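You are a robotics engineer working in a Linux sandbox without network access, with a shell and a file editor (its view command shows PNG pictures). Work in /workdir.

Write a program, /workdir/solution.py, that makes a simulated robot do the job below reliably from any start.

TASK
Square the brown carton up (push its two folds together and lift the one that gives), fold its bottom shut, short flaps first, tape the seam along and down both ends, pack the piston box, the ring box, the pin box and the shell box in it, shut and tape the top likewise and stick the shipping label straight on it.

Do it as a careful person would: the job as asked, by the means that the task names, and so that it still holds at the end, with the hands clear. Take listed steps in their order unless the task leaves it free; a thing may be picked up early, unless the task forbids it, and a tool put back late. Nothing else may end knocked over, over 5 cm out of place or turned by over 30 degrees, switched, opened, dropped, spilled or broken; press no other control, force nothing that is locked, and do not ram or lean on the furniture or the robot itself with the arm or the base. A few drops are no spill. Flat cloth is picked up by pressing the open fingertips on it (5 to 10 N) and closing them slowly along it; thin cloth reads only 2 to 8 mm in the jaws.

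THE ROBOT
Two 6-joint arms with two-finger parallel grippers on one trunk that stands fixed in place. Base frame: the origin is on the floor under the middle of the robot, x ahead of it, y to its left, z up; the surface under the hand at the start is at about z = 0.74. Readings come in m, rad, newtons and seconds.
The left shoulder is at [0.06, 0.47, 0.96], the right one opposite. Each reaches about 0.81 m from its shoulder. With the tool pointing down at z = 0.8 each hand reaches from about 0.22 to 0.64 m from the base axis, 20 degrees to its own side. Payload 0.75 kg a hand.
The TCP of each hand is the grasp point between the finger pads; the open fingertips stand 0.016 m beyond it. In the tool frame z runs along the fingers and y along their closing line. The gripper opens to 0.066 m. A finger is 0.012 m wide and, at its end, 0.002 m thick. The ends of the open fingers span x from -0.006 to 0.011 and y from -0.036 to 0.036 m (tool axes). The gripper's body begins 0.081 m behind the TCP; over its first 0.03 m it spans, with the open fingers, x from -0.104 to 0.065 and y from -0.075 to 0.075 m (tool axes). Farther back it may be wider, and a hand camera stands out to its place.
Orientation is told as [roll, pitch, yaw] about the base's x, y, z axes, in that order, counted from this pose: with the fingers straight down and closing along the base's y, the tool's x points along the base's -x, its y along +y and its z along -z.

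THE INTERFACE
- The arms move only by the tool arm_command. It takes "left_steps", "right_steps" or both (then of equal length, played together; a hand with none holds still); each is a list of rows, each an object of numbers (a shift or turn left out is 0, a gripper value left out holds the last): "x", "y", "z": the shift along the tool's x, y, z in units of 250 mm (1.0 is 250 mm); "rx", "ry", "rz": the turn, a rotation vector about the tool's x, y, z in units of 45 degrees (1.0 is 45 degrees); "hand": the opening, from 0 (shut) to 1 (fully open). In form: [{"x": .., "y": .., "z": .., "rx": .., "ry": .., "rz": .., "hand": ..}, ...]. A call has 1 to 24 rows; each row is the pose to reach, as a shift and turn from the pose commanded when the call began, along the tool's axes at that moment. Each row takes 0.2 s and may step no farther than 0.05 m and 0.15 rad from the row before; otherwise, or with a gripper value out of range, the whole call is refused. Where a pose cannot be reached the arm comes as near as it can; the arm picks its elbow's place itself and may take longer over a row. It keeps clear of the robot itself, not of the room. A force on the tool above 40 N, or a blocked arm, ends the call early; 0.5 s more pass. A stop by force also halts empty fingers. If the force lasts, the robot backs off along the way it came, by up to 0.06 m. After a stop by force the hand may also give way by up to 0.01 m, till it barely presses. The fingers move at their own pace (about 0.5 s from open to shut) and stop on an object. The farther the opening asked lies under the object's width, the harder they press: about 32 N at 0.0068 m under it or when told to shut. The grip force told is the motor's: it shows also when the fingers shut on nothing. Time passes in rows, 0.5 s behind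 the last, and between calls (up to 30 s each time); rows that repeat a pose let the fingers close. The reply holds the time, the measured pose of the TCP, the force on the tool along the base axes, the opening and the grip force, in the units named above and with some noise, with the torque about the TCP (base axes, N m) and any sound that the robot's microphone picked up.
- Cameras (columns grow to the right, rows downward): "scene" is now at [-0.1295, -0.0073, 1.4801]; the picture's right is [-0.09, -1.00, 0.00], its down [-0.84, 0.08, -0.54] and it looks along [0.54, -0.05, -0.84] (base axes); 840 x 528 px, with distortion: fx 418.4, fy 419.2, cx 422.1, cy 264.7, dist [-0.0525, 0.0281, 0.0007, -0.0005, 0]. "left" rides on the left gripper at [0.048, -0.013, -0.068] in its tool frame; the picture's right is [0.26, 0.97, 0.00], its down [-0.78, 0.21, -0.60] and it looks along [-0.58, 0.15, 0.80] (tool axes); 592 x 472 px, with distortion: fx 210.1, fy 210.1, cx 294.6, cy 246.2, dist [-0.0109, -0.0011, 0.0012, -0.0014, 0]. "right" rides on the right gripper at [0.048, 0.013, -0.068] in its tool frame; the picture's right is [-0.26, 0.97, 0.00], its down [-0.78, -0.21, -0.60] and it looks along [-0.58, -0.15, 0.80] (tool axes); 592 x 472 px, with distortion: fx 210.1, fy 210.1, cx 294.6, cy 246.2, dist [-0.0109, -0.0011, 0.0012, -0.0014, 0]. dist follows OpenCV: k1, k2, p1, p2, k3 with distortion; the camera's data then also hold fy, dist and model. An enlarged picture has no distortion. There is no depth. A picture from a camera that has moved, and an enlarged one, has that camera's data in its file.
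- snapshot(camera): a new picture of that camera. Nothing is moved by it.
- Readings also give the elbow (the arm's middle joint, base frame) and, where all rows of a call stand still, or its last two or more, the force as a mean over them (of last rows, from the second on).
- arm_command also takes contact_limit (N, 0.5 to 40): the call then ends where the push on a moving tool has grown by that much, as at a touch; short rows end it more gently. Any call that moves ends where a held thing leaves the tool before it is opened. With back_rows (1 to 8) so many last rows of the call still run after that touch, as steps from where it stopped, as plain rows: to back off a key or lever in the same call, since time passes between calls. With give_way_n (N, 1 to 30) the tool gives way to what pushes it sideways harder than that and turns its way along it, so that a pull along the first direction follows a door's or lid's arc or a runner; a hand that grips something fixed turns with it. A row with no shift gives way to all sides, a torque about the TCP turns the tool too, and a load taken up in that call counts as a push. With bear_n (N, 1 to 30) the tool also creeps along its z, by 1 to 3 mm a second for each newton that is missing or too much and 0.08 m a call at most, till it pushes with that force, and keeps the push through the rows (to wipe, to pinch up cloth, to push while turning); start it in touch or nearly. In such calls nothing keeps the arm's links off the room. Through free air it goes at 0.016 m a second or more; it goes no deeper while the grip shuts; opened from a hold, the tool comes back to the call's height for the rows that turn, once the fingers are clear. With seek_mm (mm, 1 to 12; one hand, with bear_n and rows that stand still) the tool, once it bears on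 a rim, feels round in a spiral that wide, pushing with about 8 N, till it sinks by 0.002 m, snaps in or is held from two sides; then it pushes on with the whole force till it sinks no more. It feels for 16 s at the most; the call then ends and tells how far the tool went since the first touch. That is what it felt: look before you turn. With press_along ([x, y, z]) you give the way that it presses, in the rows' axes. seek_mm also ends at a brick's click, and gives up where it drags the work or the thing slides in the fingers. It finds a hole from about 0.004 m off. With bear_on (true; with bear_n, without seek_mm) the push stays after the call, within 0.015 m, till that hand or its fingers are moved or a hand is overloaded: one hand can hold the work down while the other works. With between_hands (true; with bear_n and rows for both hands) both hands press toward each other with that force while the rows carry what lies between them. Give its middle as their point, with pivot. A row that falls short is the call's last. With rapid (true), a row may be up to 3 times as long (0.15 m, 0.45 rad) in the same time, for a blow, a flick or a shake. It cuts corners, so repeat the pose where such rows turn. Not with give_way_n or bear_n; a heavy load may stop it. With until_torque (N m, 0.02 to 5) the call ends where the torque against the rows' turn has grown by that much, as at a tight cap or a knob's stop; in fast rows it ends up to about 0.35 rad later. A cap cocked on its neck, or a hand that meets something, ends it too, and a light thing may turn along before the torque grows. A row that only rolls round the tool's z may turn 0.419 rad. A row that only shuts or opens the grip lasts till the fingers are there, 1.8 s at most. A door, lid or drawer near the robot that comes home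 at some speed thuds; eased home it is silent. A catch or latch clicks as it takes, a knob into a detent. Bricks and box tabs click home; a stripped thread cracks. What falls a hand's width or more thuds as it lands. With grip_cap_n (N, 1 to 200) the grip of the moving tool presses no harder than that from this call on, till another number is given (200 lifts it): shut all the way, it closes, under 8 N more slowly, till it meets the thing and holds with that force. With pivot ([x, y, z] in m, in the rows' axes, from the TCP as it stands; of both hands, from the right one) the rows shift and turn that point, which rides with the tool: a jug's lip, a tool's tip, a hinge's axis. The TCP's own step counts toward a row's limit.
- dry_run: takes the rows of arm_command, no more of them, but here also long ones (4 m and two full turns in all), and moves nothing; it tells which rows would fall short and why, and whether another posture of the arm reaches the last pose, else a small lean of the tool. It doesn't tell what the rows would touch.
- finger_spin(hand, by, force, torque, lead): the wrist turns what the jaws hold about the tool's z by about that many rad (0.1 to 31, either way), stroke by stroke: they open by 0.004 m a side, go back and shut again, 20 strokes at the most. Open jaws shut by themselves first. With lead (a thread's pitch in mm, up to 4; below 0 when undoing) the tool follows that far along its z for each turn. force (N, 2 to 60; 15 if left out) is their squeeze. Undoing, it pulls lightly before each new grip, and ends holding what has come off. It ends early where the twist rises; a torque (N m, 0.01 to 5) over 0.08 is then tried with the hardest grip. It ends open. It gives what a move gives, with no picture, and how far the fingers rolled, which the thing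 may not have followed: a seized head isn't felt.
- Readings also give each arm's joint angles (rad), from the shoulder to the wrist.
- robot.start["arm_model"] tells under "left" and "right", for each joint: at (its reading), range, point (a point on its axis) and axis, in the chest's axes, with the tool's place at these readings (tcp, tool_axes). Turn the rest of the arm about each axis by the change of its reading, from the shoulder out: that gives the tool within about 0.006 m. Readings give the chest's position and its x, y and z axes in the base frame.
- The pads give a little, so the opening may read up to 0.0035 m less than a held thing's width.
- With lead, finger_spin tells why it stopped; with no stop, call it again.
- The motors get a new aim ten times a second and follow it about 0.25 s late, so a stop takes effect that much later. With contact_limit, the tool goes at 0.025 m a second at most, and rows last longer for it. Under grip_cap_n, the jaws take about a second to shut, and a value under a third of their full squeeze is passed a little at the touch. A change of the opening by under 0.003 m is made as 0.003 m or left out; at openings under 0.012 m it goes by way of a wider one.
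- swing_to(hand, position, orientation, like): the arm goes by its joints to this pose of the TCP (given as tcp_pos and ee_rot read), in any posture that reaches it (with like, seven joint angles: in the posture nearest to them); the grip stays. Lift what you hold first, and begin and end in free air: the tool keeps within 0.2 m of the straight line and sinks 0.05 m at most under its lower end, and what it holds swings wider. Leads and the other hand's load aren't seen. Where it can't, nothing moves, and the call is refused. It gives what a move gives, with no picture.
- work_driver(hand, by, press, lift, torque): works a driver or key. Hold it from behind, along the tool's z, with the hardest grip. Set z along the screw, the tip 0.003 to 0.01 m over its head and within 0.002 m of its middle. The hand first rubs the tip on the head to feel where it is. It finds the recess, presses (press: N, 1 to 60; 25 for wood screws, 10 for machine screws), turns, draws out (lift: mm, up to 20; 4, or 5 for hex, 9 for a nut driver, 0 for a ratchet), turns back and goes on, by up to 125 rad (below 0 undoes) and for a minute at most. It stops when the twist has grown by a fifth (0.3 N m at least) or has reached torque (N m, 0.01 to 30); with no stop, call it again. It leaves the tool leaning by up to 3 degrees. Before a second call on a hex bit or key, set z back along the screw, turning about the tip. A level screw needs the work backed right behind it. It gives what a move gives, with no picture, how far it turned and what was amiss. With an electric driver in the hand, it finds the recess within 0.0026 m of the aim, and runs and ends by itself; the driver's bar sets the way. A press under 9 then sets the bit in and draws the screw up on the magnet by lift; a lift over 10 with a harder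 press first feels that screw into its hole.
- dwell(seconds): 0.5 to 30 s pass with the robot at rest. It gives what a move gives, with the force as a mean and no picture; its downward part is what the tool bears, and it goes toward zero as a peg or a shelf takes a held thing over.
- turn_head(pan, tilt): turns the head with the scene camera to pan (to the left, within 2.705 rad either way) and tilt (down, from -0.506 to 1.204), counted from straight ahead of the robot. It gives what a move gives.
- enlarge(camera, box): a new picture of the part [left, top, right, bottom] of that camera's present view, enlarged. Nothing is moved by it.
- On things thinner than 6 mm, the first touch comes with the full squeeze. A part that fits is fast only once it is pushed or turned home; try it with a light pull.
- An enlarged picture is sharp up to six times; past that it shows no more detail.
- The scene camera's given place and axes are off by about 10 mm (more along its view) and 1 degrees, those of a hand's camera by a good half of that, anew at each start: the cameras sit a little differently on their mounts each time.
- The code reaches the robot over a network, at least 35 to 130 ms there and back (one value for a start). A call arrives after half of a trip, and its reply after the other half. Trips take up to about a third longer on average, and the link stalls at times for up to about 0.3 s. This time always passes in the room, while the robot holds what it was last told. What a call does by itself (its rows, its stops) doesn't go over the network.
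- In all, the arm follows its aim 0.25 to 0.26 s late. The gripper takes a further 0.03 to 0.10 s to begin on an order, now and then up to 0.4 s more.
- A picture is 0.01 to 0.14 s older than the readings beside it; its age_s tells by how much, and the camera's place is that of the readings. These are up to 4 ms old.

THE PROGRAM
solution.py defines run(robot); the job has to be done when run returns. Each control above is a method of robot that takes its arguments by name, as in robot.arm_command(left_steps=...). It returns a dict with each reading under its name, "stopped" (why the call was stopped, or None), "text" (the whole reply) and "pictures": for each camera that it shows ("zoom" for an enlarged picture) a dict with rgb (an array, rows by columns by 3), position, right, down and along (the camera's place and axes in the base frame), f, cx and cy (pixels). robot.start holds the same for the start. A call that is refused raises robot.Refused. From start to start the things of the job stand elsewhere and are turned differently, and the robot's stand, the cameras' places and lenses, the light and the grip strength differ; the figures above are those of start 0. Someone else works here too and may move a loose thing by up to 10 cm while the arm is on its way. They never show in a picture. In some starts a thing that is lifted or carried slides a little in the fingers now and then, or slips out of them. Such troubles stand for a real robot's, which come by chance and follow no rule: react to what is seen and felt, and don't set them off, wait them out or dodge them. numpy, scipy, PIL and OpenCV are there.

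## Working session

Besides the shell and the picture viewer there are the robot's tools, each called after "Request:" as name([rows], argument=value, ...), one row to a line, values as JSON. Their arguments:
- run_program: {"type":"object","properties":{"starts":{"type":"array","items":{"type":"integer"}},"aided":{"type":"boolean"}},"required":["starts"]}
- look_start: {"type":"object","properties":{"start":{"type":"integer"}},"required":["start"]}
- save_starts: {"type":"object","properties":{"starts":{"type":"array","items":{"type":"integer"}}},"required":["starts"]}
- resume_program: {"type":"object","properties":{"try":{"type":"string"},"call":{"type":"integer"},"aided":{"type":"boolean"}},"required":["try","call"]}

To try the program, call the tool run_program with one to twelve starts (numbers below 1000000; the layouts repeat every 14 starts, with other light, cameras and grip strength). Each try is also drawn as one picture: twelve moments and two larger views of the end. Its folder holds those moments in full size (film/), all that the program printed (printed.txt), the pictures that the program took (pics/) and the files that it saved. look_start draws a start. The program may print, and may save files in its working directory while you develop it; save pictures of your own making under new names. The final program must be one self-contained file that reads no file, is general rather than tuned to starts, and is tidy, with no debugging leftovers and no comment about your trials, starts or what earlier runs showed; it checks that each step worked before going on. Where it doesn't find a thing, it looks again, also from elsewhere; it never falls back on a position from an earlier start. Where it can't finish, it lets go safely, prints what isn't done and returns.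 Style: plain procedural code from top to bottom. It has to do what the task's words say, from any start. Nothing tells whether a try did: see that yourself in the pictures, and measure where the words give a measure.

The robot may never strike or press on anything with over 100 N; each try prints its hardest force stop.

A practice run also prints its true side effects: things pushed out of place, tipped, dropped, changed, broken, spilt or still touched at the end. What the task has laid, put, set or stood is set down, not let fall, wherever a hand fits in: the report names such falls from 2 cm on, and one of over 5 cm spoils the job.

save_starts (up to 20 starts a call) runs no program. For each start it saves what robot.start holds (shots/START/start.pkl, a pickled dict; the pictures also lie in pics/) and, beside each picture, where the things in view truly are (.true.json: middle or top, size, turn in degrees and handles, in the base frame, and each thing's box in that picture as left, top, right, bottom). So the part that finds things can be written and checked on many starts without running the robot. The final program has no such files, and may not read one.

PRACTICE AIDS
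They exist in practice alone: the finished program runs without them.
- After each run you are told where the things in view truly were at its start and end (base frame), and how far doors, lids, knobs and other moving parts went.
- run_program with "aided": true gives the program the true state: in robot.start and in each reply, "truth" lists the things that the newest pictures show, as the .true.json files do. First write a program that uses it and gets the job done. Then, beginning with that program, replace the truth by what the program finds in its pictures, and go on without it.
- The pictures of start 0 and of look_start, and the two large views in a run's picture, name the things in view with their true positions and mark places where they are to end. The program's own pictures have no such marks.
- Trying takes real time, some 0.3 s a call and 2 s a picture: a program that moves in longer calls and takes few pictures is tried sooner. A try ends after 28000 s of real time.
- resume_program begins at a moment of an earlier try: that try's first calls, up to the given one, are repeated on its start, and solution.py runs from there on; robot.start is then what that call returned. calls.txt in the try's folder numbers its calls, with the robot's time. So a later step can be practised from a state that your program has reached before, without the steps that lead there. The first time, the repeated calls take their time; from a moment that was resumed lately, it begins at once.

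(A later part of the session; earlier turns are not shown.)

Request:
run_program(starts=[6], aided=true)

```text
start 6: the program ran to its end; ended at 4 s after 8 calls; force stops 0; side effects: none; picture: runs/002_start6/film.png
truly, at the start (base frame, m): brown carton middle [0.415, 0.035, 0.742], turned -90.0 degrees; piston box middle [0.56, 0.275, 0.766], turned -33.0 degrees; brown carton inside top [0.37, 0.035, 0.818], turned -90.0 degrees; ring box middle [0.335, 0.339, 0.75], turned -177.0 degrees; pin box middle [0.611, 0.187, 0.752], turned -18.0 degrees; shell box middle [0.448, 0.37, 0.754], turned -120.0 degrees; shipping label middle [0.615, -0.31, 0.815], turned -90.0 degrees; brown carton back bottom flap middle [0.326, -0.115, 0.751], turned to 0.0 degrees (shut 90.0, open 0.0); brown carton back wall middle [0.415, -0.115, 0.751], turned to 178.0 degrees (shut 90.0, open 0.0); brown carton front bottom flap middle [0.326, 0.035, 0.742], turned to 0.0 degrees (shut 90.0, open 0.0); brown carton left bottom flap middle [0.33, 0.065, 0.748], turned to 0.0 degrees (shut 90.0, open 0.0); brown carton left wall middle [0.415, 0.065, 0.748], turned to 2.0 degrees (shut 90.0, open 0.0); brown carton back top flap middle [0.504, -0.115, 0.751], turned to 0.0 degrees (shut 90.0, open 0.0); brown carton front top flap middle [0.504, 0.035, 0.742], turned to 0.0 degrees (shut 90.0, open 0.0); brown carton left top flap middle [0.5, 0.065, 0.748], turned to 0.0 degrees (shut 90.0, open 0.0); label feeder middle [0.641, -0.31, 0.777], turned -90.0 degrees
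truly, at the end (base frame, m): brown carton middle [0.415, 0.035, 0.742], turned -90.0 degrees; piston box middle [0.56, 0.275, 0.766], turned -33.0 degrees; brown carton inside top [0.37, 0.035, 0.818], turned -90.0 degrees; ring box middle [0.335, 0.339, 0.75], turned -177.0 degrees; pin box middle [0.611, 0.187, 0.752], turned -18.0 degrees; shell box middle [0.448, 0.37, 0.754], turned -120.0 degrees; shipping label middle [0.615, -0.31, 0.815], turned -90.0 degrees; brown carton left wall middle [0.415, 0.065, 0.748], turned to 2.0 degrees (shut 90.0, open 0.0); brown carton left bottom flap middle [0.33, 0.065, 0.748], turned to 0.0 degrees (shut 90.0, open 0.0); brown carton left top flap middle [0.5, 0.065, 0.748], turned to 0.0 degrees (shut 90.0, open 0.0); brown carton front bottom flap middle [0.326, 0.035, 0.742], turned to 0.0 degrees (shut 90.0, open 0.0); brown carton front top flap middle [0.504, 0.035, 0.742], turned to 0.0 degrees (shut 90.0, open 0.0); red tape gun middle [0.429, -0.436, 0.769], turned 10.0 degrees
truly, parts that move: brown carton back bottom flap turns from 90 (shut) to 0 (open) degrees: 0 at the start, 0 to 0 on the way, 0 at the end; brown carton back wall turns from 90 (shut) to 0 (open) degrees: 178 at the start, 178 to 178 on the way, 178 at the end; brown carton front bottom flap turns from 90 (shut) to 0 (open) degrees: 0 at the start, 0 to 0 on the way, 0 at the end; brown carton left bottom flap turns from 90 (shut) to 0 (open) degrees: 0 at the start, 0 to 0 on the way, 0 at the end; brown carton left wall turns from 90 (shut) to 0 (open) degrees: 2 at the start, 2 to 2 on the way, 2 at the end; brown carton back top flap turns from 90 (shut) to 0 (open) degrees: 0 at the start, 0 to 0 on the way, 0 at the end; brown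 carton front top flap turns from 90 (shut) to 0 (open) degrees: 0 at the start, 0 to 0 on the way, 0 at the end; brown carton left top flap turns from 90 (shut) to 0 (open) degrees: 0 at the start, 0 to 0 on the way, 0 at the end
torque: [-0.06, -0.1, -0.01]
right_opening: 0.066
right_grasp_force: 0.0
right_joint angles: [-0.319, -0.283, 0.0, 1.587, -0.002, 1.859, -0.321]
right_elbow: [0.0349, -0.462, 1.2648]
chest position: [0.0001, 0.0001, 0.96]
chest axes: [[1.0, 0.0, 0.0], [0.0, 1.0, 0.0], [0.0, 0.0, 1.0]]
head pan, tilt: [0.0, 0.75]
dict_keys(['stopped', 'text', 'clock', 'left_tcp_pos', 'left_ee_rot', 'left_wrist_force', 'left_wrist_torque', 'left_opening', 'left_grasp_force', 'left_joint angles', 'left_elbow', 'right_tcp_pos', 'right_ee_rot', 'right_wrist_force', 'right_wrist_torque', 'right_opening', 'right_grasp_force', 'right_joint angles', 'right_elbow', 'chest position', 'chest axes', 'head pan, tilt', 'truth', 'pictures']) dict_keys([])
taken
dict_keys(['stopped', 'text', 'taken', 'truth', 'pictures']) dict_keys(['scene'])
2.96 times; it has an f, cx and cy of its own
{'position': array([-1.1310e-01,  1.0000e-04,  1.5015e+00]), 'right': array([ 4.e-04, -1.e+00,  0.e+00]), 'down': array([-6.823e-01, -3.000e-04, -7.310e-01]), 'along': array([ 7.310e-01,  3.000e-04, -6.823e-01]), 'f': 1160.6, 'cx': 453.2, 'cy': 423.7, 'age_s': 0.016, 'rgb': (526, 840, 3)}
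6.52 times; it has an f, cx and cy of its own
{'position': array([-1.1310e-01,  1.0000e-04,  1.5015e+00]), 'right': array([ 4.e-04, -1.e+00,  0.e+00]), 'down': array([-6.823e-01, -3.000e-04, -7.311e-01]), 'along': array([ 7.311e-01,  3.000e-04, -6.823e-01]), 'f': 2553.3, 'cx': -361.5, 'cy': 254.5, 'age_s': 0.039, 'rgb': (526, 840, 3)}
3.58 times; it has an f, cx and cy of its own
{'position': array([-1.1310e-01,  1.0000e-04,  1.5015e+00]), 'right': array([ 4.e-04, -1.e+00,  0.e+00]), 'down': array([-6.823e-01, -3.000e-04, -7.311e-01]), 'along': array([ 7.311e-01,  3.000e-04, -6.823e-01]), 'f': 1401.0, 'cx': -279.4, 'cy': 2.9, 'age_s': 0.018, 'rgb': (526, 840, 3)}
2.95 times; it has an f, cx and cy of its own
{'position': array([-1.1310e-01,  1.0000e-04,  1.5015e+00]), 'right': array([ 4.e-04, -1.e+00,  0.e+00]), 'down': array([-6.823e-01, -3.000e-04, -7.311e-01]), 'along': array([ 7.311e-01,  3.000e-04, -6.823e-01]), 'f': 1156.8, 'cx': 353.8, 'cy': 17.0, 'age_s': 0.032, 'rgb': (526, 840, 3)}
2.95 times; it has an f, cx and cy of its own
{'position': array([-1.1310e-01,  1.0000e-04,  1.5015e+00]), 'right': array([ 4.e-04, -1.e+00,  0.e+00]), 'down': array([-6.823e-01, -3.000e-04, -7.311e-01]), 'along': array([ 7.311e-01,  3.000e-04, -6.823e-01]), 'f': 1154.1, 'cx': 752.6, 'cy': 157.4, 'age_s': 0.021, 'rgb': (526, 840, 3)}
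```

```bash
cd /workdir; ls -R runs | head -60; cat runs/002_start6/calls.txt; head -c 5000 runs/002_start6/printed.txt
```

```text
runs:
002_start6

runs/002_start6:
calls.txt
film
film.png
pics
printed.txt
solution.py

runs/002_start6/film:
00_0s.png
01_0s.png
02_0s.png
03_4s.png
04_4s.png
05_4s.png
06_4s.png
07_4s.png
08_4s.png
09_4s.png
10_4s.png
11_4s.png

runs/002_start6/pics:
000_left.json
000_left.png
000_right.json
000_right.png
000_scene.json
000_scene.png
003_scene.json
003_scene.png
004_zoom.json
004_zoom.png
005_zoom.json
005_zoom.png
006_zoom.json
006_zoom.png
007_zoom.json
007_zoom.png
008_zoom.json
008_zoom.png
1 2.2 s swing_to
2 3.5 s turn_head
3 3.6 s snapshot
4 3.7 s enlarge
5 3.8 s enlarge
6 3.8 s enlarge
7 3.9 s enlarge
8 4.0 s enlarge
/workdir/runs/002_start6 ['.link', 'solution.py', 'printed.txt', 'pics'] 3.13.15 (main, Aug  5 2026, 12:25:43) [GCC 15.3.0]
['Refused', 'start']
dict_keys(['stopped', 'text', 'clock', 'left_tcp_pos', 'left_ee_rot', 'left_wrist_force', 'left_wrist_torque', 'left_opening', 'left_grasp_force', 'left_joint angles', 'left_elbow', 'right_tcp_pos', 'right_ee_rot', 'right_wrist_force', 'right_wrist_torque', 'right_opening', 'right_grasp_force', 'right_joint angles', 'right_elbow', 'chest position', 'chest axes', 'head pan, tilt', 'truth', 'pictures', 'arm_model'])
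[{'name': 'brown carton', 'centre': [0.415, 0.035, 0.742], 'size': [0.21, 0.101, 0.004], 'yaw': -90.0, 'tilt': 0, 'foot_top_z': [0.74, 0.743]}, {'name': 'piston box', 'centre': [0.56, 0.275, 0.766], 'size': [0.054, 0.054, 0.052], 'yaw': -33.0, 'tilt': 0, 'foot_top_z': [0.74, 0.792]}, {'name': 'brown carton inside', 'top': [0.37, 0.035, 0.818], 'size': [0.198, 0.138], 'yaw': -90.0}, {'name': 'ring box', 'centre': [0.335, 0.339, 0.75], 'size': [0.056, 0.056, 0.02], 'yaw': -177.0, 'tilt': 0, 'foot_top_z': [0.74, 0.76]}, {'name': 'pin box', 'centre': [0.611, 0.187, 0.752], 'size': [0.056, 0.028, 0.024], 'yaw': -18.0, 'tilt': 0, 'foot_top_z': [0.74, 0.764]}, {'name': 'shell box', 'centre': [0.448, 0.37, 0.754], 'size': [0.05, 0.04, 0.028], 'yaw': -120.0, 'tilt': 0, 'foot_top_z': [0.74, 0.768]}, {'name': 'shipping label', 'centre': [0.615, -0.31, 0.815], 'size': [0.076, 0.114, 0.0], 'yaw': -90.0, 'tilt': 0, 'foot_top_z': [0.814, 0.816]}, {'name': 'brown carton back bottom flap', 'centre': [0.326, -0.115, 0.751], 'handles': [[0.296, -0.149, 0.751]], 'moves': 'turns', 'axis': [0.0, -1.0, 0.0], 'pivot': [0.364, -0.115, 0.751], 'now': 0.0, 'shut_open': [90.0, 0.0]}, {'name': 'brown carton back wall', 'centre': [0.415, -0.115, 0.751], 'moves': 'turns', 'axis': [-1.0, 0.0, 0.0], 'pivot': [0.415, -0.22, 0.749], 'now': 178.0, 'shut_open': [90.0, 0.0]}, {'name': 'brown carton front bottom flap', 'centre': [0.326, 0.035, 0.742], 'handles': [[0.296, 0.069, 0.742]], 'moves': 'turns', 'axis': [0.0, 1.0, 0.0], 'pivot': [0.364, 0.035, 0.742], 'now': 0.0, 'shut_open': [90.0, 0.0]}, {'name': 'brown carton left bottom flap', 'centre': [0.33, 0.065, 0.748], 'handles': [[0.3, 0.041, 0.749]], 'moves': 'turns', 'axis': [0.0, -1.0, 0.03], 'pivot': [0.368, 0.065, 0.748], 'now': 0.0, 'shut_open': [90.0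, 0.0]}, {'name': 'brown carton left wall', 'centre': [0.415, 0.065, 0.748], 'moves': 'turns', 'axis': [-1.0, 0.0, 0.0], 'pivot': [0.415, -0.01, 0.749], 'now': 2.0, 'shut_open': [90.0, 0.0]}, {'name': 'brown carton back top flap', 'centre': [0.504, -0.115, 0.751], 'handles': [[0.534, -0.115, 0.751]], 'moves': 'turns', 'axis': [0.0, 1.0, 0.0], 'pivot': [0.466, -0.115, 0.751], 'now': 0.0, 'shut_open': [90.0, 0.0]}, {'name': 'brown carton front top flap', 'centre': [0.504, 0.035, 0.742], 'handles': [[0.534, 0.035, 0.742]], 'moves': 'turns', 'axis': [0.0, -1.0, 0.0], 'pivot': [0.466, 0.035, 0.742], 'now': 0.0, 'shut_open': [90.0, 0.0]}, {'name': 'brown carton left top flap', 'centre': [0.5, 0.065, 0.748], 'handles': [[0.53, 0.065, 0.748]], 'moves': 'turns', 'axis': [0.0, 1.0, -0.03], 'pivot': [0.462, 0.065, 0.748], 'now': 0.0, 'shut_open': [90.0, 0.0]}, {'name': 'label feeder', 'centre': [0.641, -0.31, 0.777], 'size': [0.12, 0.118, 0.075], 'yaw': -90.0, 'tilt': 0, 'foot_top_z': [0.74, 0.815]}]
clock: 2.2
left_tcp_pos: [0.4144, 0.3296, 1.0144]
left_ee_rot: [0.003, 0.01, 0.0]
left_wrist_force: [-0.3, -0.2, -0.1]
left_wrist_torque: [0.04, 0.01, 0.03]
left_opening: 0.066
left_grasp_force: 0.0
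left_joint angles: [0.377, 0.091, 0.0, 1.613, 0.002, 1.452, 0.375]
left_elbow: [0.1399, 0.438, 1.2529]
right_tcp_pos: [0.3061, -0.5513, 1.1444]
right_ee_rot: [0.004, 0.017, 0.001]
right_wrist_force: [3.3, -0.4, 3.5]
right_wrist_torque: [-0.12, -0.1, -0.03]
right_opening: 0.066
right_grasp_force: 0.1
right_joint angles: [-0.318, -0.283, 0.0, 1.585, -0.002, 1.857, -0.319]
right_elbow: [0.0349, -0.462, 1.2648]
chest position: [0.0001, 0.0001, 0.96]
chest axes: [[1.0, -0.0001, 0.0], [0.0001, 1.0, 0.0], [0.0, 0.0, 1.0]]
head pan, tilt: [0.007, 1.047]
dict_keys(['stopped', 'text', 'clock', 'left_tcp_pos', 'left_ee_rot', 'left_wrist_force', 'left_wrist_torque', 'left_opening', 'left_grasp_force', 'left_joint angles', 'left_elbow', 'right_tcp_pos', 'right_ee_rot', 'right_wrist_force', 'right_wrist_torque', 'right_opening', 'right_grasp_force', 'right_joint angles', 'right_elbow', 'chest position', 'chest axes', 'head pan, tilt', 'truth', 'pictures'])
clock: 3.5
left_tcp_pos: [0.4145, 0.3297, 1.0144]
left_ee_rot: [0.003, 0.01, 0.0]
left_wrist_force: [1.2, -0.5, 0.0]
left_wrist_torque: [0.02, 0.0, 0.0]
left_opening: 0.066
left_grasp_force: 0.1
left_joint angles: [0.377, 0.091, 0.0, 1.613, 0.002, 1.452, 0.375]
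left_elbow: [0.1399, 0.438, 1.2529]
right_tcp_pos: [0.3057, -0.5514, 1.1441]
right_ee_rot: [0.005, 0.019, 0.0]
right_wrist_force: [4.4, -0.4, 2.9]
right_wrist_torque: [-0.06, -0.1, -0.01]
right_opening: 0.066
rig
```

View /workdir/runs/002_start6/pics/004_zoom.png

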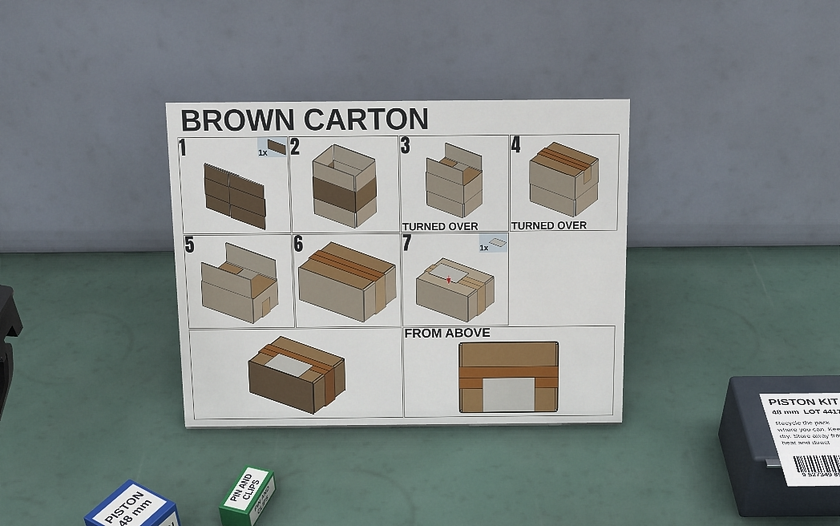

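```bash
cd /workdir; python3 -c "
from PIL import Image
import numpy as np
ims=[np.array(Image.open(f'runs/002_start6/pics/00{i}_zoom.png').convert('RGB')) for i in (5,6,7,8)]
Image.fromarray(np.vstack([np.hstack(ims[:2]),np.hstack(ims[2:])])).save('m1.png')"
```

```text
(no output)
```

View /workdir/m1.png

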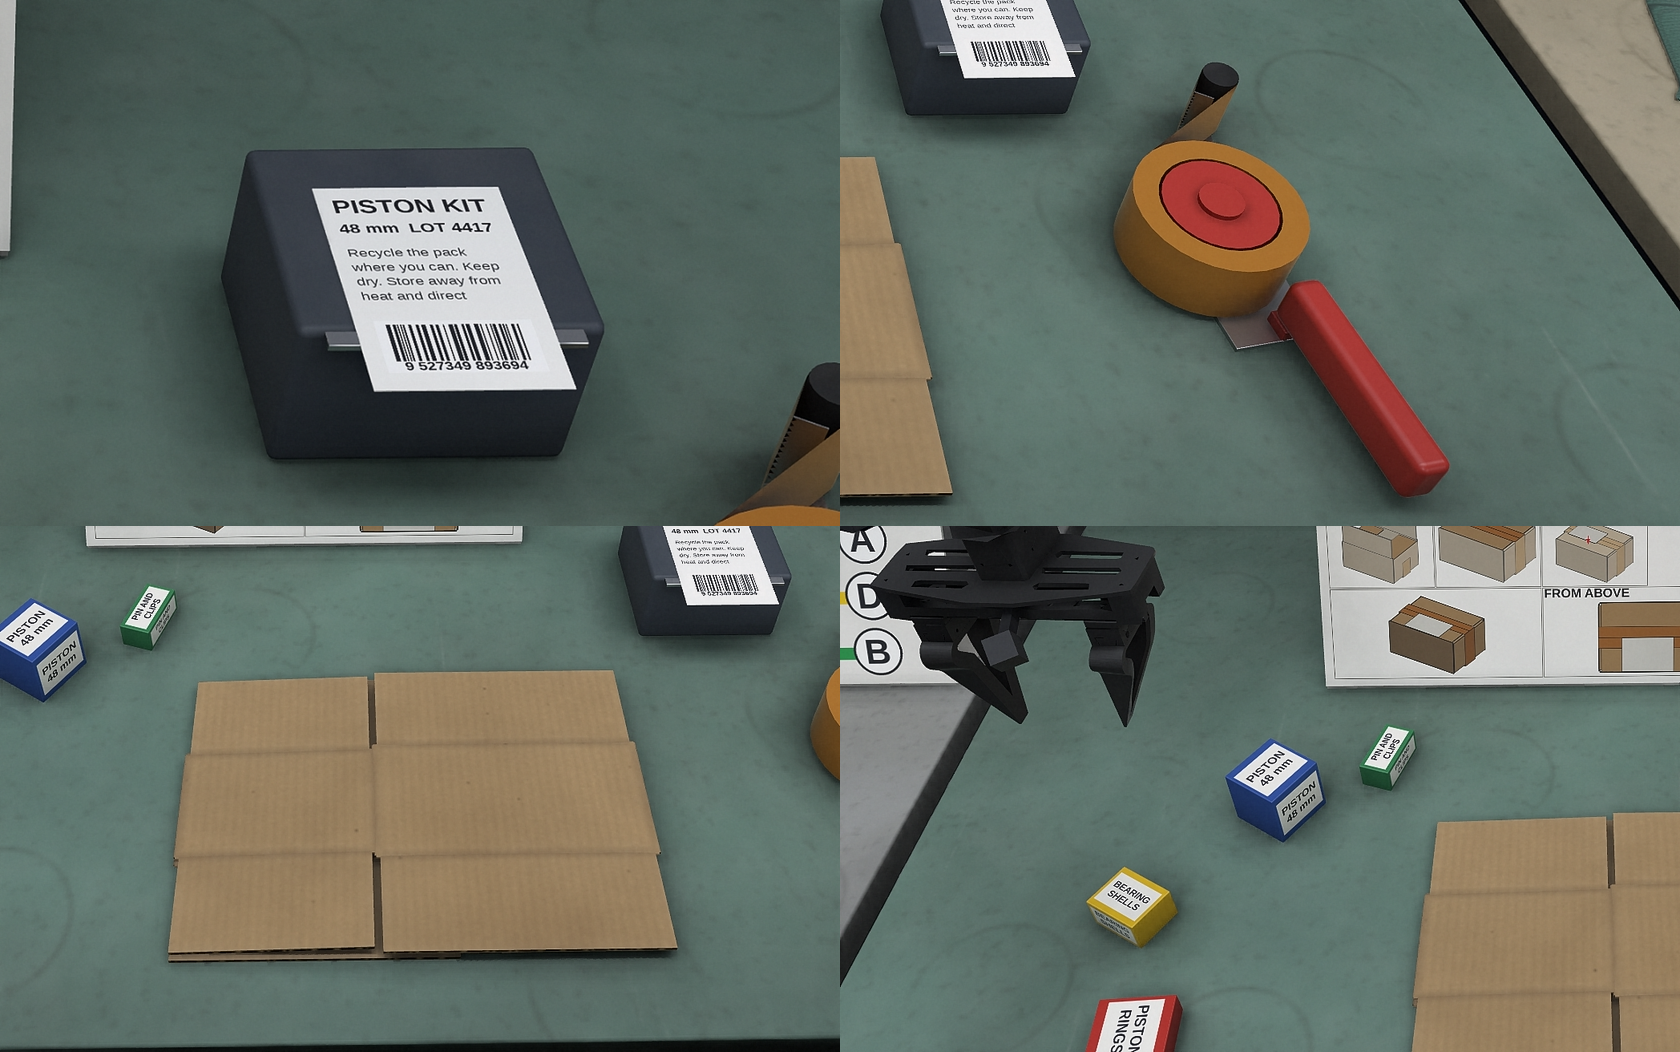

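View /workdir/runs/002_start6/film.png

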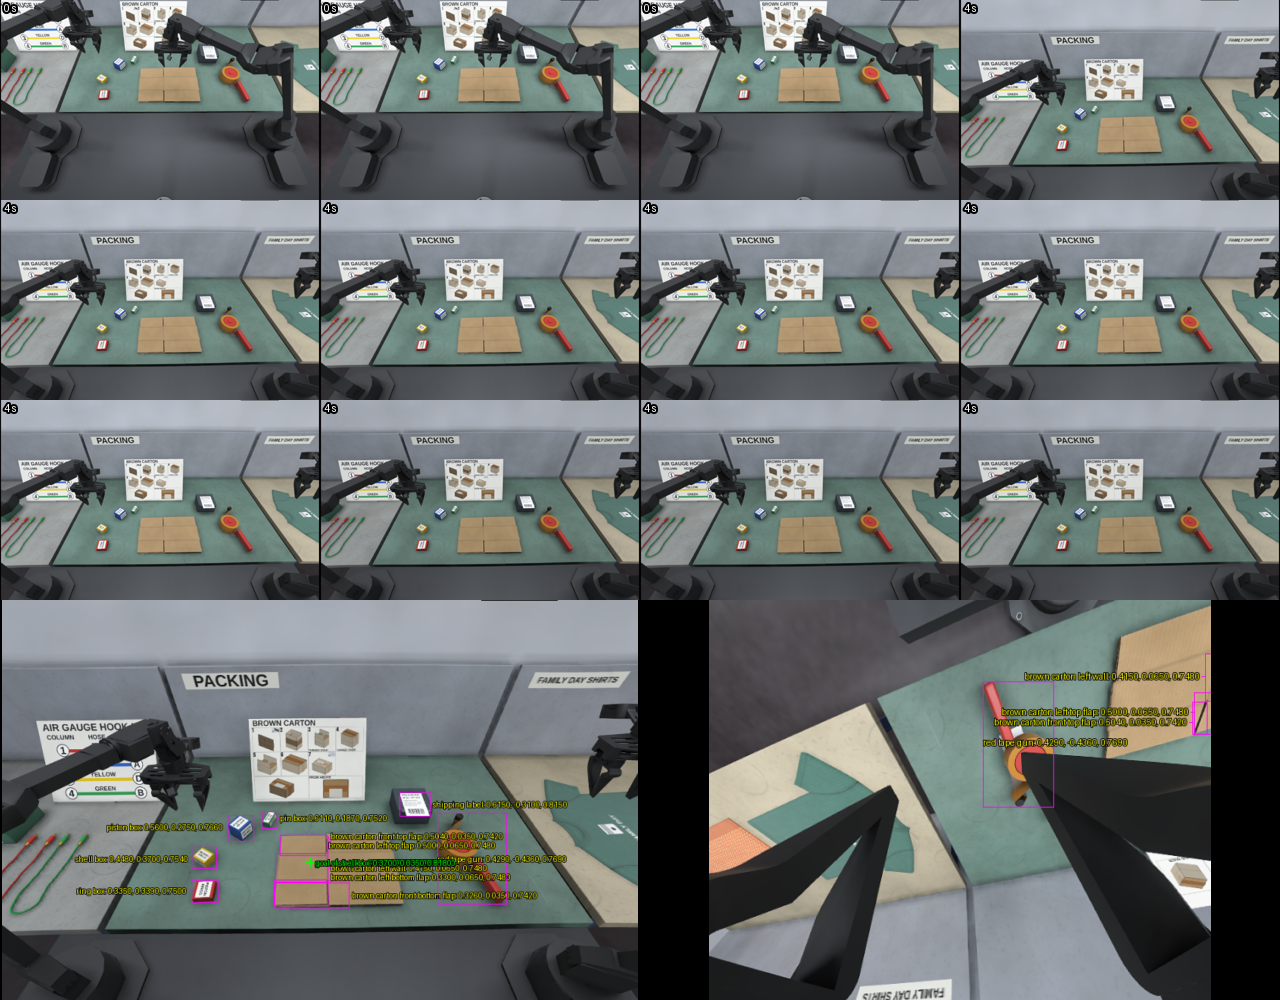

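```bash
mkdir -p /workdir/dev && cd /workdir && cat > solution.py <<'EOF'
import numpy as np, os, sys, time
from scipy.spatial.transform import Rotation as Ro
R0=np.diag([-1.,1,-1])
def rpy(R): return list(Ro.from_matrix(R@R0.T).as_euler('xyz'))
def look(pos,target,cam='right',up=(0,0,1)):
    al=np.array(target,float)-pos; al/=np.linalg.norm(al)
    ri=np.cross(al,up); ri/=np.linalg.norm(ri); dn=np.cross(al,ri)
    s=-1 if cam=='right' else 1
    C=np.array([[s*0.2588,0.9659,0],[-0.775,s*0.2077,-0.597],[-0.577,s*0.1545,0.802]]).T
    R=np.c_[ri,dn,al]@C.T
    u,_,vt=np.linalg.svd(R); R=u@vt
    return np.array(pos)-R@np.array([0.048,-s*0.013,-0.068]),R
def run(robot):
    t=time.time()
    r=robot.arm_command(left_steps=[{'z':-0.1}])
    print(r['text'],r['pictures'].keys(),time.time()-t)
    r=robot.dry_run(left_steps=[{'z':-0.1}]); print(r['text'],r.keys())
    r=robot.dry_run(left_steps=[{'x':-3}]); print(r['text'],r.keys())
    r=robot.turn_head(pan=0.0,tilt=0.75)
    for pos,tg,up in [((0.50,-0.43,0.93),(0.501,-0.43,0.74),(-1,0,0)),((0.56,-0.43,0.90),(0.561,-0.43,0.74),(-1,0,0)),((0.40,-0.44,0.98),(0.401,-0.44,0.74),(-1,0,0)),((0.5,-0.55,0.90),(0.55,-0.42,0.77),(0,0,-1)),((0.45,-0.32,0.93),(0.55,-0.42,0.77),(0,0,-1))]:
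        p,R=look(np.array(pos),tg,up=up)
        print(p,rpy(R))
        try:
            r=robot.swing_to(hand='right',position=list(p+[0,0,0.02]),orientation=rpy(R))
        except robot.Refused as e:
            print('refused',e); continue
        print(r['right_tcp_pos'],r['right_ee_rot'],r['right_joint angles'],r['stopped'])
        t=time.time()
        r=robot.snapshot(camera='right'); print(time.time()-t)
        r=robot.enlarge(camera='right',box=[170,120,420,340])
    r=robot.snapshot(camera='scene')
    p=r['pictures']['scene']
    def proj(P):
        d=np.array(P)-p['position']
        return p['cx']+p['f']*(d@p['right'])/(d@p['along']), p['cy']+p['f']*(d@p['down'])/(d@p['along'])
    for P,w in [((0.76,0.0,0.81),45),((0.78,0.05,0.87),50),((0.8,0.03,0.92),50)]:
        u,v=proj(P)
        r=robot.enlarge(camera='scene',box=[int(u-w),int(v-w*0.62),int(u+w),int(v+w*0.62)])
EOF
```

```text
(no output)
```

Request:
run_program(starts=[6])

```text
start 6: the program ran to its end; ended at 11 s after 21 calls; force stops 0; side effects: none; picture: runs/003_start6/film.png
truly, at the start (base frame, m): brown carton middle [0.415, 0.035, 0.742], turned -90.0 degrees; piston box middle [0.56, 0.275, 0.766], turned -33.0 degrees; brown carton inside top [0.37, 0.035, 0.818], turned -90.0 degrees; ring box middle [0.335, 0.339, 0.75], turned -177.0 degrees; pin box middle [0.611, 0.187, 0.752], turned -18.0 degrees; shell box middle [0.448, 0.37, 0.754], turned -120.0 degrees; shipping label middle [0.615, -0.31, 0.815], turned -90.0 degrees; brown carton back bottom flap middle [0.326, -0.115, 0.751], turned to 0.0 degrees (shut 90.0, open 0.0); brown carton back wall middle [0.415, -0.115, 0.751], turned to 178.0 degrees (shut 90.0, open 0.0); brown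 carton front bottom flap middle [0.326, 0.035, 0.742], turned to 0.0 degrees (shut 90.0, open 0.0); brown carton left bottom flap middle [0.33, 0.065, 0.748], turned to 0.0 degrees (shut 90.0, open 0.0); brown carton left wall middle [0.415, 0.065, 0.748], turned to 2.0 degrees (shut 90.0, open 0.0); brown carton back top flap middle [0.504, -0.115, 0.751], turned to 0.0 degrees (shut 90.0, open 0.0); brown carton front top flap middle [0.504, 0.035, 0.742], turned to 0.0 degrees (shut 90.0, open 0.0); brown carton left top flap middle [0.5, 0.065, 0.748], turned to 0.0 degrees (shut 90.0, open 0.0); label feeder middle [0.641, -0.31, 0.777], turned -90.0 degrees
truly, at the end (base frame, m): brown carton middle [0.415, 0.035, 0.742], turned -90.0 degrees; piston box middle [0.56, 0.275, 0.766], turned -33.0 degrees; brown carton inside top [0.37, 0.035, 0.818], turned -90.0 degrees; ring box middle [0.335, 0.339, 0.75], turned -177.0 degrees; pin box middle [0.611, 0.187, 0.752], turned -18.0 degrees; shell box middle [0.448, 0.37, 0.754], turned -120.0 degrees; shipping label middle [0.615, -0.31, 0.815], turned -90.0 degrees; red tape gun middle [0.429, -0.436, 0.769], turned 10.0 degrees; label feeder middle [0.641, -0.31, 0.777], turned -90.0 degrees; brown carton right top flap middle [0.5, -0.145, 0.744], turned to -0.0 degrees (shut 90.0, open 0.0); brown carton back top flap middle [0.504, -0.115, 0.751], turned to 0.0 degrees (shut 90.0, open 0.0); brown carton back wall middle [0.415, -0.115, 0.751], turned to 178.0 degrees (shut 90.0, open 0.0); brown carton back bottom flap middle [0.326, -0.115, 0.751], turned to 0.0 degrees (shut 90.0, open 0.0); brown carton left wall middle [0.415, 0.065, 0.748], turned to 2.0 degrees (shut 90.0, open 0.0); brown carton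 left top flap middle [0.5, 0.065, 0.748], turned to 0.0 degrees (shut 90.0, open 0.0); brown carton left bottom flap middle [0.33, 0.065, 0.748], turned to 0.0 degrees (shut 90.0, open 0.0)
truly, parts that move: brown carton back bottom flap turns from 90 (shut) to 0 (open) degrees: 0 at the start, 0 to 0 on the way, 0 at the end; brown carton back wall turns from 90 (shut) to 0 (open) degrees: 178 at the start, 178 to 178 on the way, 178 at the end; brown carton front bottom flap turns from 90 (shut) to 0 (open) degrees: 0 at the start, 0 to 0 on the way, 0 at the end; brown carton left bottom flap turns from 90 (shut) to 0 (open) degrees: 0 at the start, 0 to 0 on the way, 0 at the end; brown carton left wall turns from 90 (shut) to 0 (open) degrees: 2 at the start, 2 to 2 on the way, 2 at the end; brown carton back top flap turns from 90 (shut) to 0 (open) degrees: 0 at the start, 0 to 0 on the way, 0 at the end; brown carton front top flap turns from 90 (shut) to 0 (open) degrees: 0 at the start, 0 to 0 on the way, 0 at the end; brown carton left top flap turns from 90 (shut) to 0 (open) degrees: 0 at the start, 0 to 0 on the way, 0 at the end
clock: 0.8
left_tcp_pos: [0.4147, 0.3295, 1.0341]
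left_ee_rot: [0.007, 0.019, 0.0]
left_wrist_force: [-2.3, 0.9, -1.9]
left_wrist_torque: [-0.04, -0.12, 0.0]
left_opening: 0.066
left_grasp_force: 0.2
left_joint angles: [0.377, 0.091, 0.0, 1.546, 0.002, 1.527, 0.375]
left_elbow: [0.1399, 0.438, 1.2529]
right_tcp_pos: [0.3519, -0.0411, 0.982]
right_ee_rot: [-0.012, 0.007, 0.003]
right_wrist_force: [-1.7, -0.6, 0.0]
right_wrist_torque: [0.03, -0.01, 0.0]
right_opening: 0.066
right_grasp_force: 0.1
right_joint angles: [0.974, 0.616, 0.0, 0.918, 0.0, 1.621, 0.97]
right_elbow: [0.1851, -0.2872, 1.171]
left joints allow a turn about the tool's z of: [3.316, -2.618]
chest position: [0.0001, 0.0001, 0.96]
chest axes: [[1.0, 0.0, 0.0], [0.0, 1.0, 0.0], [0.0, 0.0, 1.0]]
head pan, tilt: [0.007, 1.047] dict_keys([]) 0.618474006652832
every row is in reach dict_keys(['stopped', 'text', 'every row is in reach', 'pictures'])
left hand would fall short: row 1 (row 1: the arm is stretched; short by 0.589 m and 0.0 rad; no clear posture reaches the last pose from here) dict_keys(['stopped', 'text', 'left hand would fall short', 'pictures'])
[ 0.49972771 -0.43013837  0.84575686] [np.float64(0.18824244913819527), np.float64(0.6098182531730818), np.float64(0.3211977149963943)]
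[0.5, -0.4294, 0.8624] [0.18, 0.613, 0.318] [0.075, 0.892, 0.0, 0.946, 0.04, 1.939, -0.185] None
0.7996819019317627
[ 0.55981084 -0.43013837  0.81575663] [np.float64(0.18786265710150746), np.float64(0.6088818774079932), np.float64(0.3209803468392673)]
refused it found no way there; nothing moved
[ 0.39963534 -0.44013837  0.89575721] [np.float64(0.1886650281299906), np.float64(0.6108586024789919), np.float64(0.3214399139913415)]
[0.3984, -0.4391, 0.9024] [0.199, 0.647, 0.33] [0.068, 0.503, 0.0, 1.538, 0.038, 1.775, -0.201] None
1.1117703914642334
[ 0.52206126 -0.49302617  0.84199755] [np.float64(-0.04709170380578531), np.float64(-0.17372623015101496), np.float64(1.469497365636907)]
[0.519, -0.4918, 0.8486] [-0.011, -0.173, 1.469] [-0.122, 0.501, 0.0, 1.59, 0.199, 1.052, -1.689] None
1.3085124492645264
[ 0.48897224 -0.35916792  0.86640724] [np.float64(-0.021814857889963457), np.float64(-0.08103327522372683), np.float64(-0.5227379692467644)]
[0.4871, -0.3605, 0.8677] [-0.049, -0.054, -0.52] [0.283, 0.417, 0.0, 1.649, -0.082, 1.073, 0.843] None
0.8491401672363281
```

```bash
cd /workdir; cat > dev/mont.py <<'EOF'
#!/usr/bin/env python3
"""mont.py out cols scale files... -> montage with names"""
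import sys,glob,os
from PIL import Image,ImageDraw
out=sys.argv[1];cols=int(sys.argv[2]);sc=float(sys.argv[3]);fs=sys.argv[4:]
ims=[Image.open(f).convert('RGB') for f in fs]
ims=[i.resize((int(i.width*sc),int(i.height*sc)),Image.LANCZOS) for i in ims]
w=max(i.width for i in ims);h=max(i.height for i in ims)
M=Image.new('RGB',(w*cols,h*((len(ims)+cols-1)//cols)))
for k,(i,f) in enumerate(zip(ims,fs)):
    d=ImageDraw.Draw(i);d.rectangle([0,0,7*len(os.path.basename(f)),12],fill=(0,0,0));d.text((2,0),os.path.basename(f)[:-4],fill=(255,255,0))
    M.paste(i,((k%cols)*w,(k//cols)*h))
M.save(out)
EOF
chmod +x dev/mont.py; ls runs/003_start6/pics/*.png; cd runs/003_start6/pics; ../../../dev/mont.py /workdir/m1.png 4 0.8 $(ls *.png | sed -n 4,11p);  ../../../dev/mont.py /workdir/m2.png 2 1 $(ls *.png | tail -3)
```

```text
runs/003_start6/pics/000_left.png
runs/003_start6/pics/000_right.png
runs/003_start6/pics/000_scene.png
runs/003_start6/pics/006_right.png
runs/003_start6/pics/007_zoom.png
runs/003_start6/pics/011_right.png
runs/003_start6/pics/012_zoom.png
runs/003_start6/pics/014_right.png
runs/003_start6/pics/015_zoom.png
runs/003_start6/pics/017_right.png
runs/003_start6/pics/018_zoom.png
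runs/003_start6/pics/019_scene.png
runs/003_start6/pics/020_zoom.png
runs/003_start6/pics/021_zoom.png
runs/003_start6/pics/022_zoom.png
```

View /workdir/m1.png

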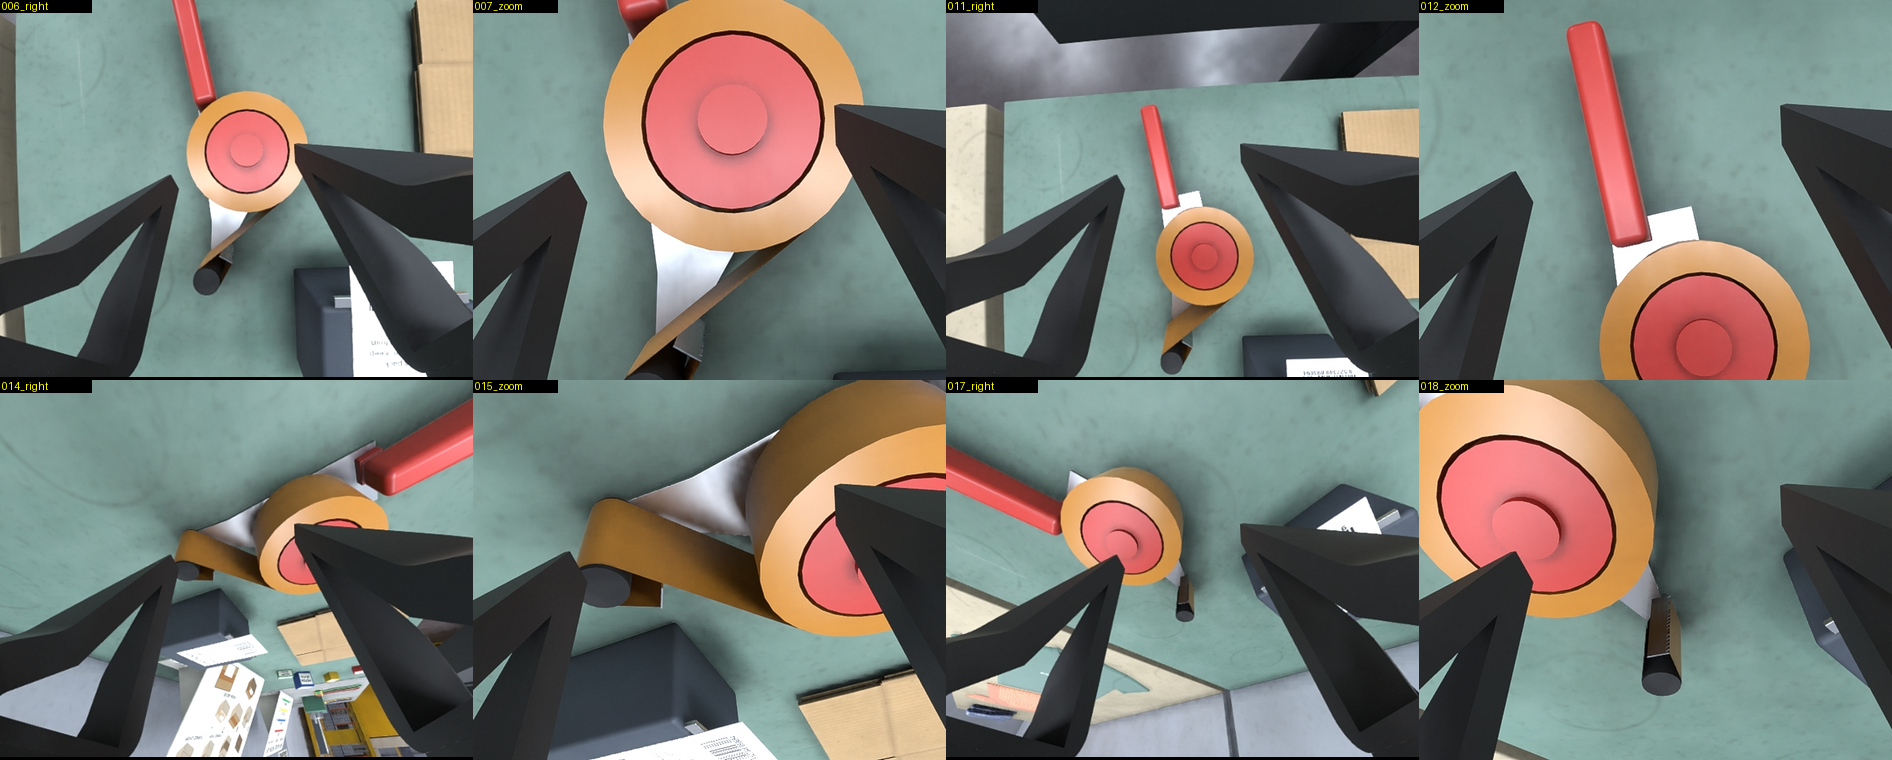

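View /workdir/m2.png

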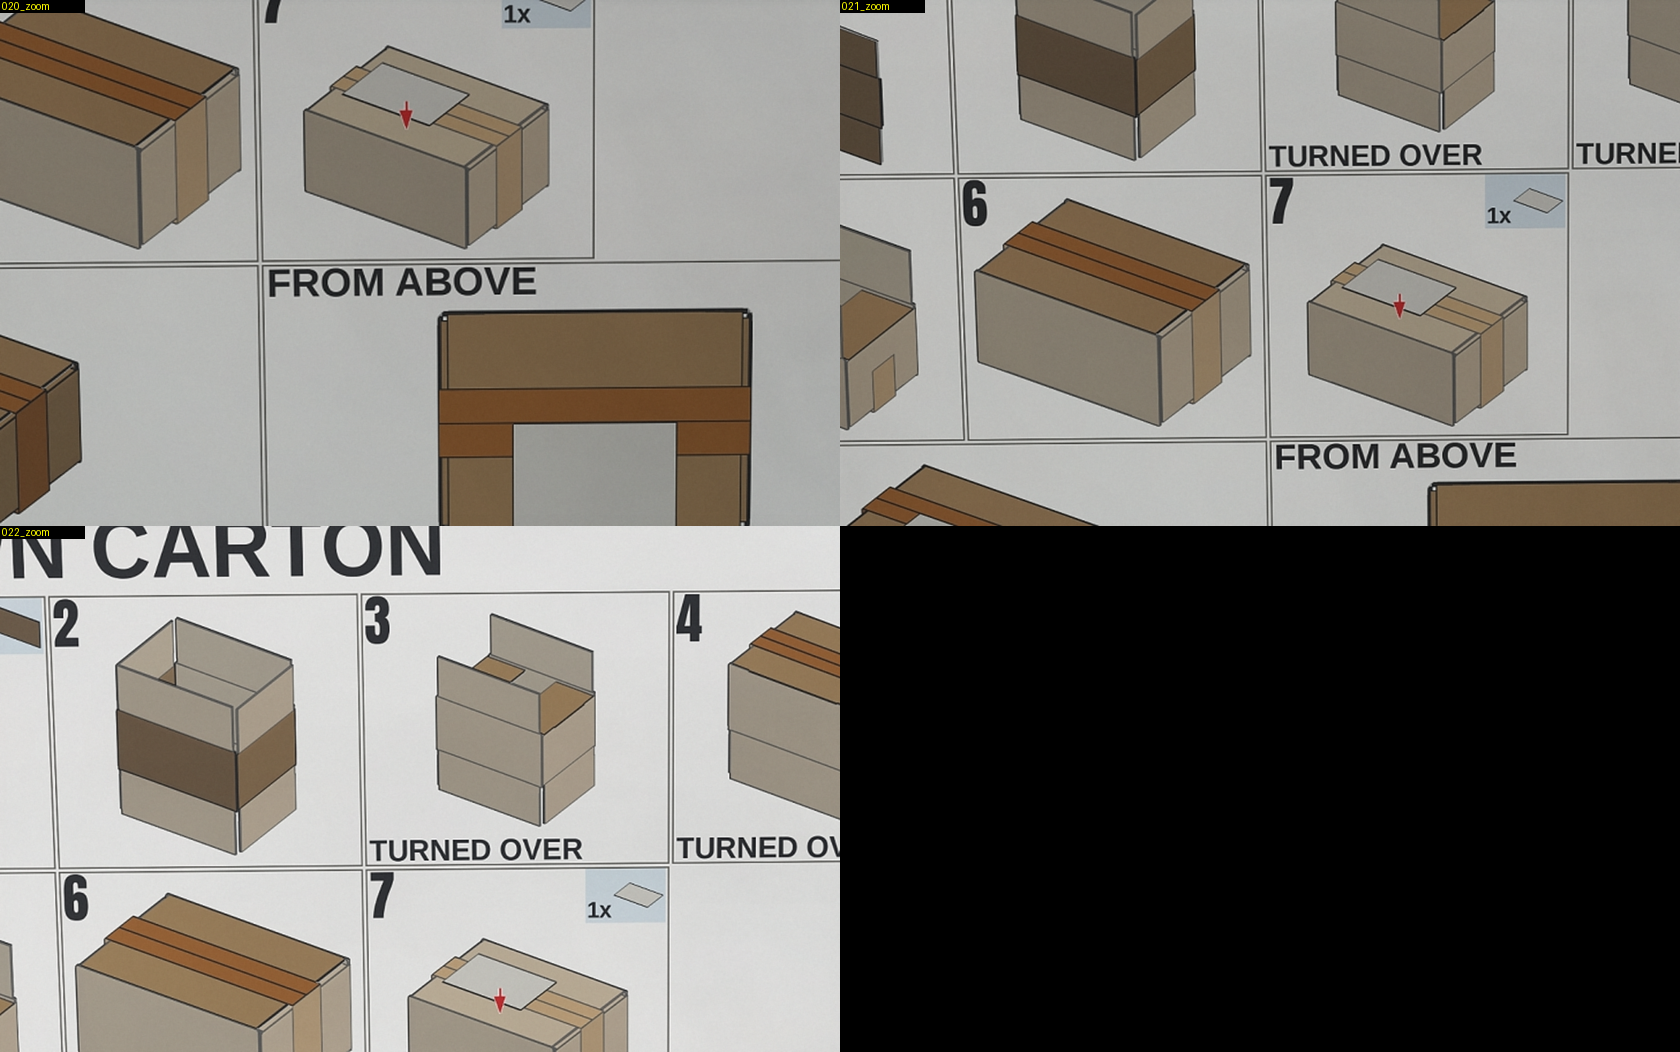

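```bash
cd /workdir; cat > dev/cam.py <<'EOF'
import json,numpy as np,cv2
from PIL import Image
def load(path):
    path=path.replace('.png','')
    p=json.load(open(path+'.json'))
    p={k:(np.array(v) if isinstance(v,list) else v) for k,v in p.items()}
    p['rgb']=np.array(Image.open(path+'.png').convert('RGB'))
    return p
def KD(p):
    return np.array([[p['f'],0,p['cx']],[0,p.get('fy',p['f']),p['cy']],[0,0,1.]]),np.array(p.get('dist',np.zeros(5)),float)
def RC(p):
    R=np.c_[p['right'],p['down'],p['along']];u,_,vt=np.linalg.svd(R);return u@vt
def proj(p,P):
    K,D=KD(p);P=np.asarray(P,float);c=(P.reshape(-1,3)-p['position'])@RC(p)
    x=c[:,0]/c[:,2];y=c[:,1]/c[:,2];r2=x*x+y*y;k=1+D[0]*r2+D[1]*r2*r2
    xd=x*k+2*D[2]*x*y+D[3]*(r2+2*x*x);yd=y*k+D[2]*(r2+2*y*y)+2*D[3]*x*y
    return np.c_[K[0,0]*xd+K[0,2],K[1,1]*yd+K[1,2]].reshape(P.shape[:-1]+(2,))
def ray(p,uv):
    K,D=KD(p);q=cv2.undistortPoints(np.array(uv,float).reshape(-1,1,2),K,D).reshape(-1,2)
    d=np.c_[q,np.ones(len(q))]@RC(p).T;return d/np.linalg.norm(d,axis=1)[:,None]
def onz(p,uv,z):
    d=ray(p,uv);return p['position']+d*((z-p['position'][2])/d[:,2])[:,None]
def ortho(p,z,x0,x1,y0,y1,res=0.0005,grid=0.02):
    X,Y=np.meshgrid(np.arange(x1,x0,-res),np.arange(y1,y0,-res),indexing='ij')
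    uv=proj(p,np.dstack([X,Y,np.full_like(X,z)])).astype(np.float32)
    im=cv2.remap(p['rgb'],uv[...,0],uv[...,1],cv2.INTER_CUBIC)
    if grid:
        for x in np.arange(np.ceil(x0/grid)*grid,x1,grid):
            r=int((x1-x)/res);im[r:r+1,::3]=(255,255,0);cv2.putText(im,'%.2f'%x,(0,r),0,0.35,(255,255,0))
        for y in np.arange(np.ceil(y0/grid)*grid,y1,grid):
            c=int((y1-y)/res);im[::3,c:c+1]=(255,255,0);cv2.putText(im,'%.2f'%y,(c,10),0,0.35,(255,255,0))
    return im
EOF
python3 -c "
import sys;sys.path.insert(0,'dev')
from cam import *
ims=[]
for f in ['003_start6/pics/006_right','003_start6/pics/011_right','002_start6/pics/006_zoom']:
    p=load('runs/'+f)
    ims.append(ortho(p,0.795,0.25,0.62,-0.54,-0.34,0.0004))
Image.fromarray(np.hstack(ims)).save('m1.png')
"
```

```text
(no output)
```

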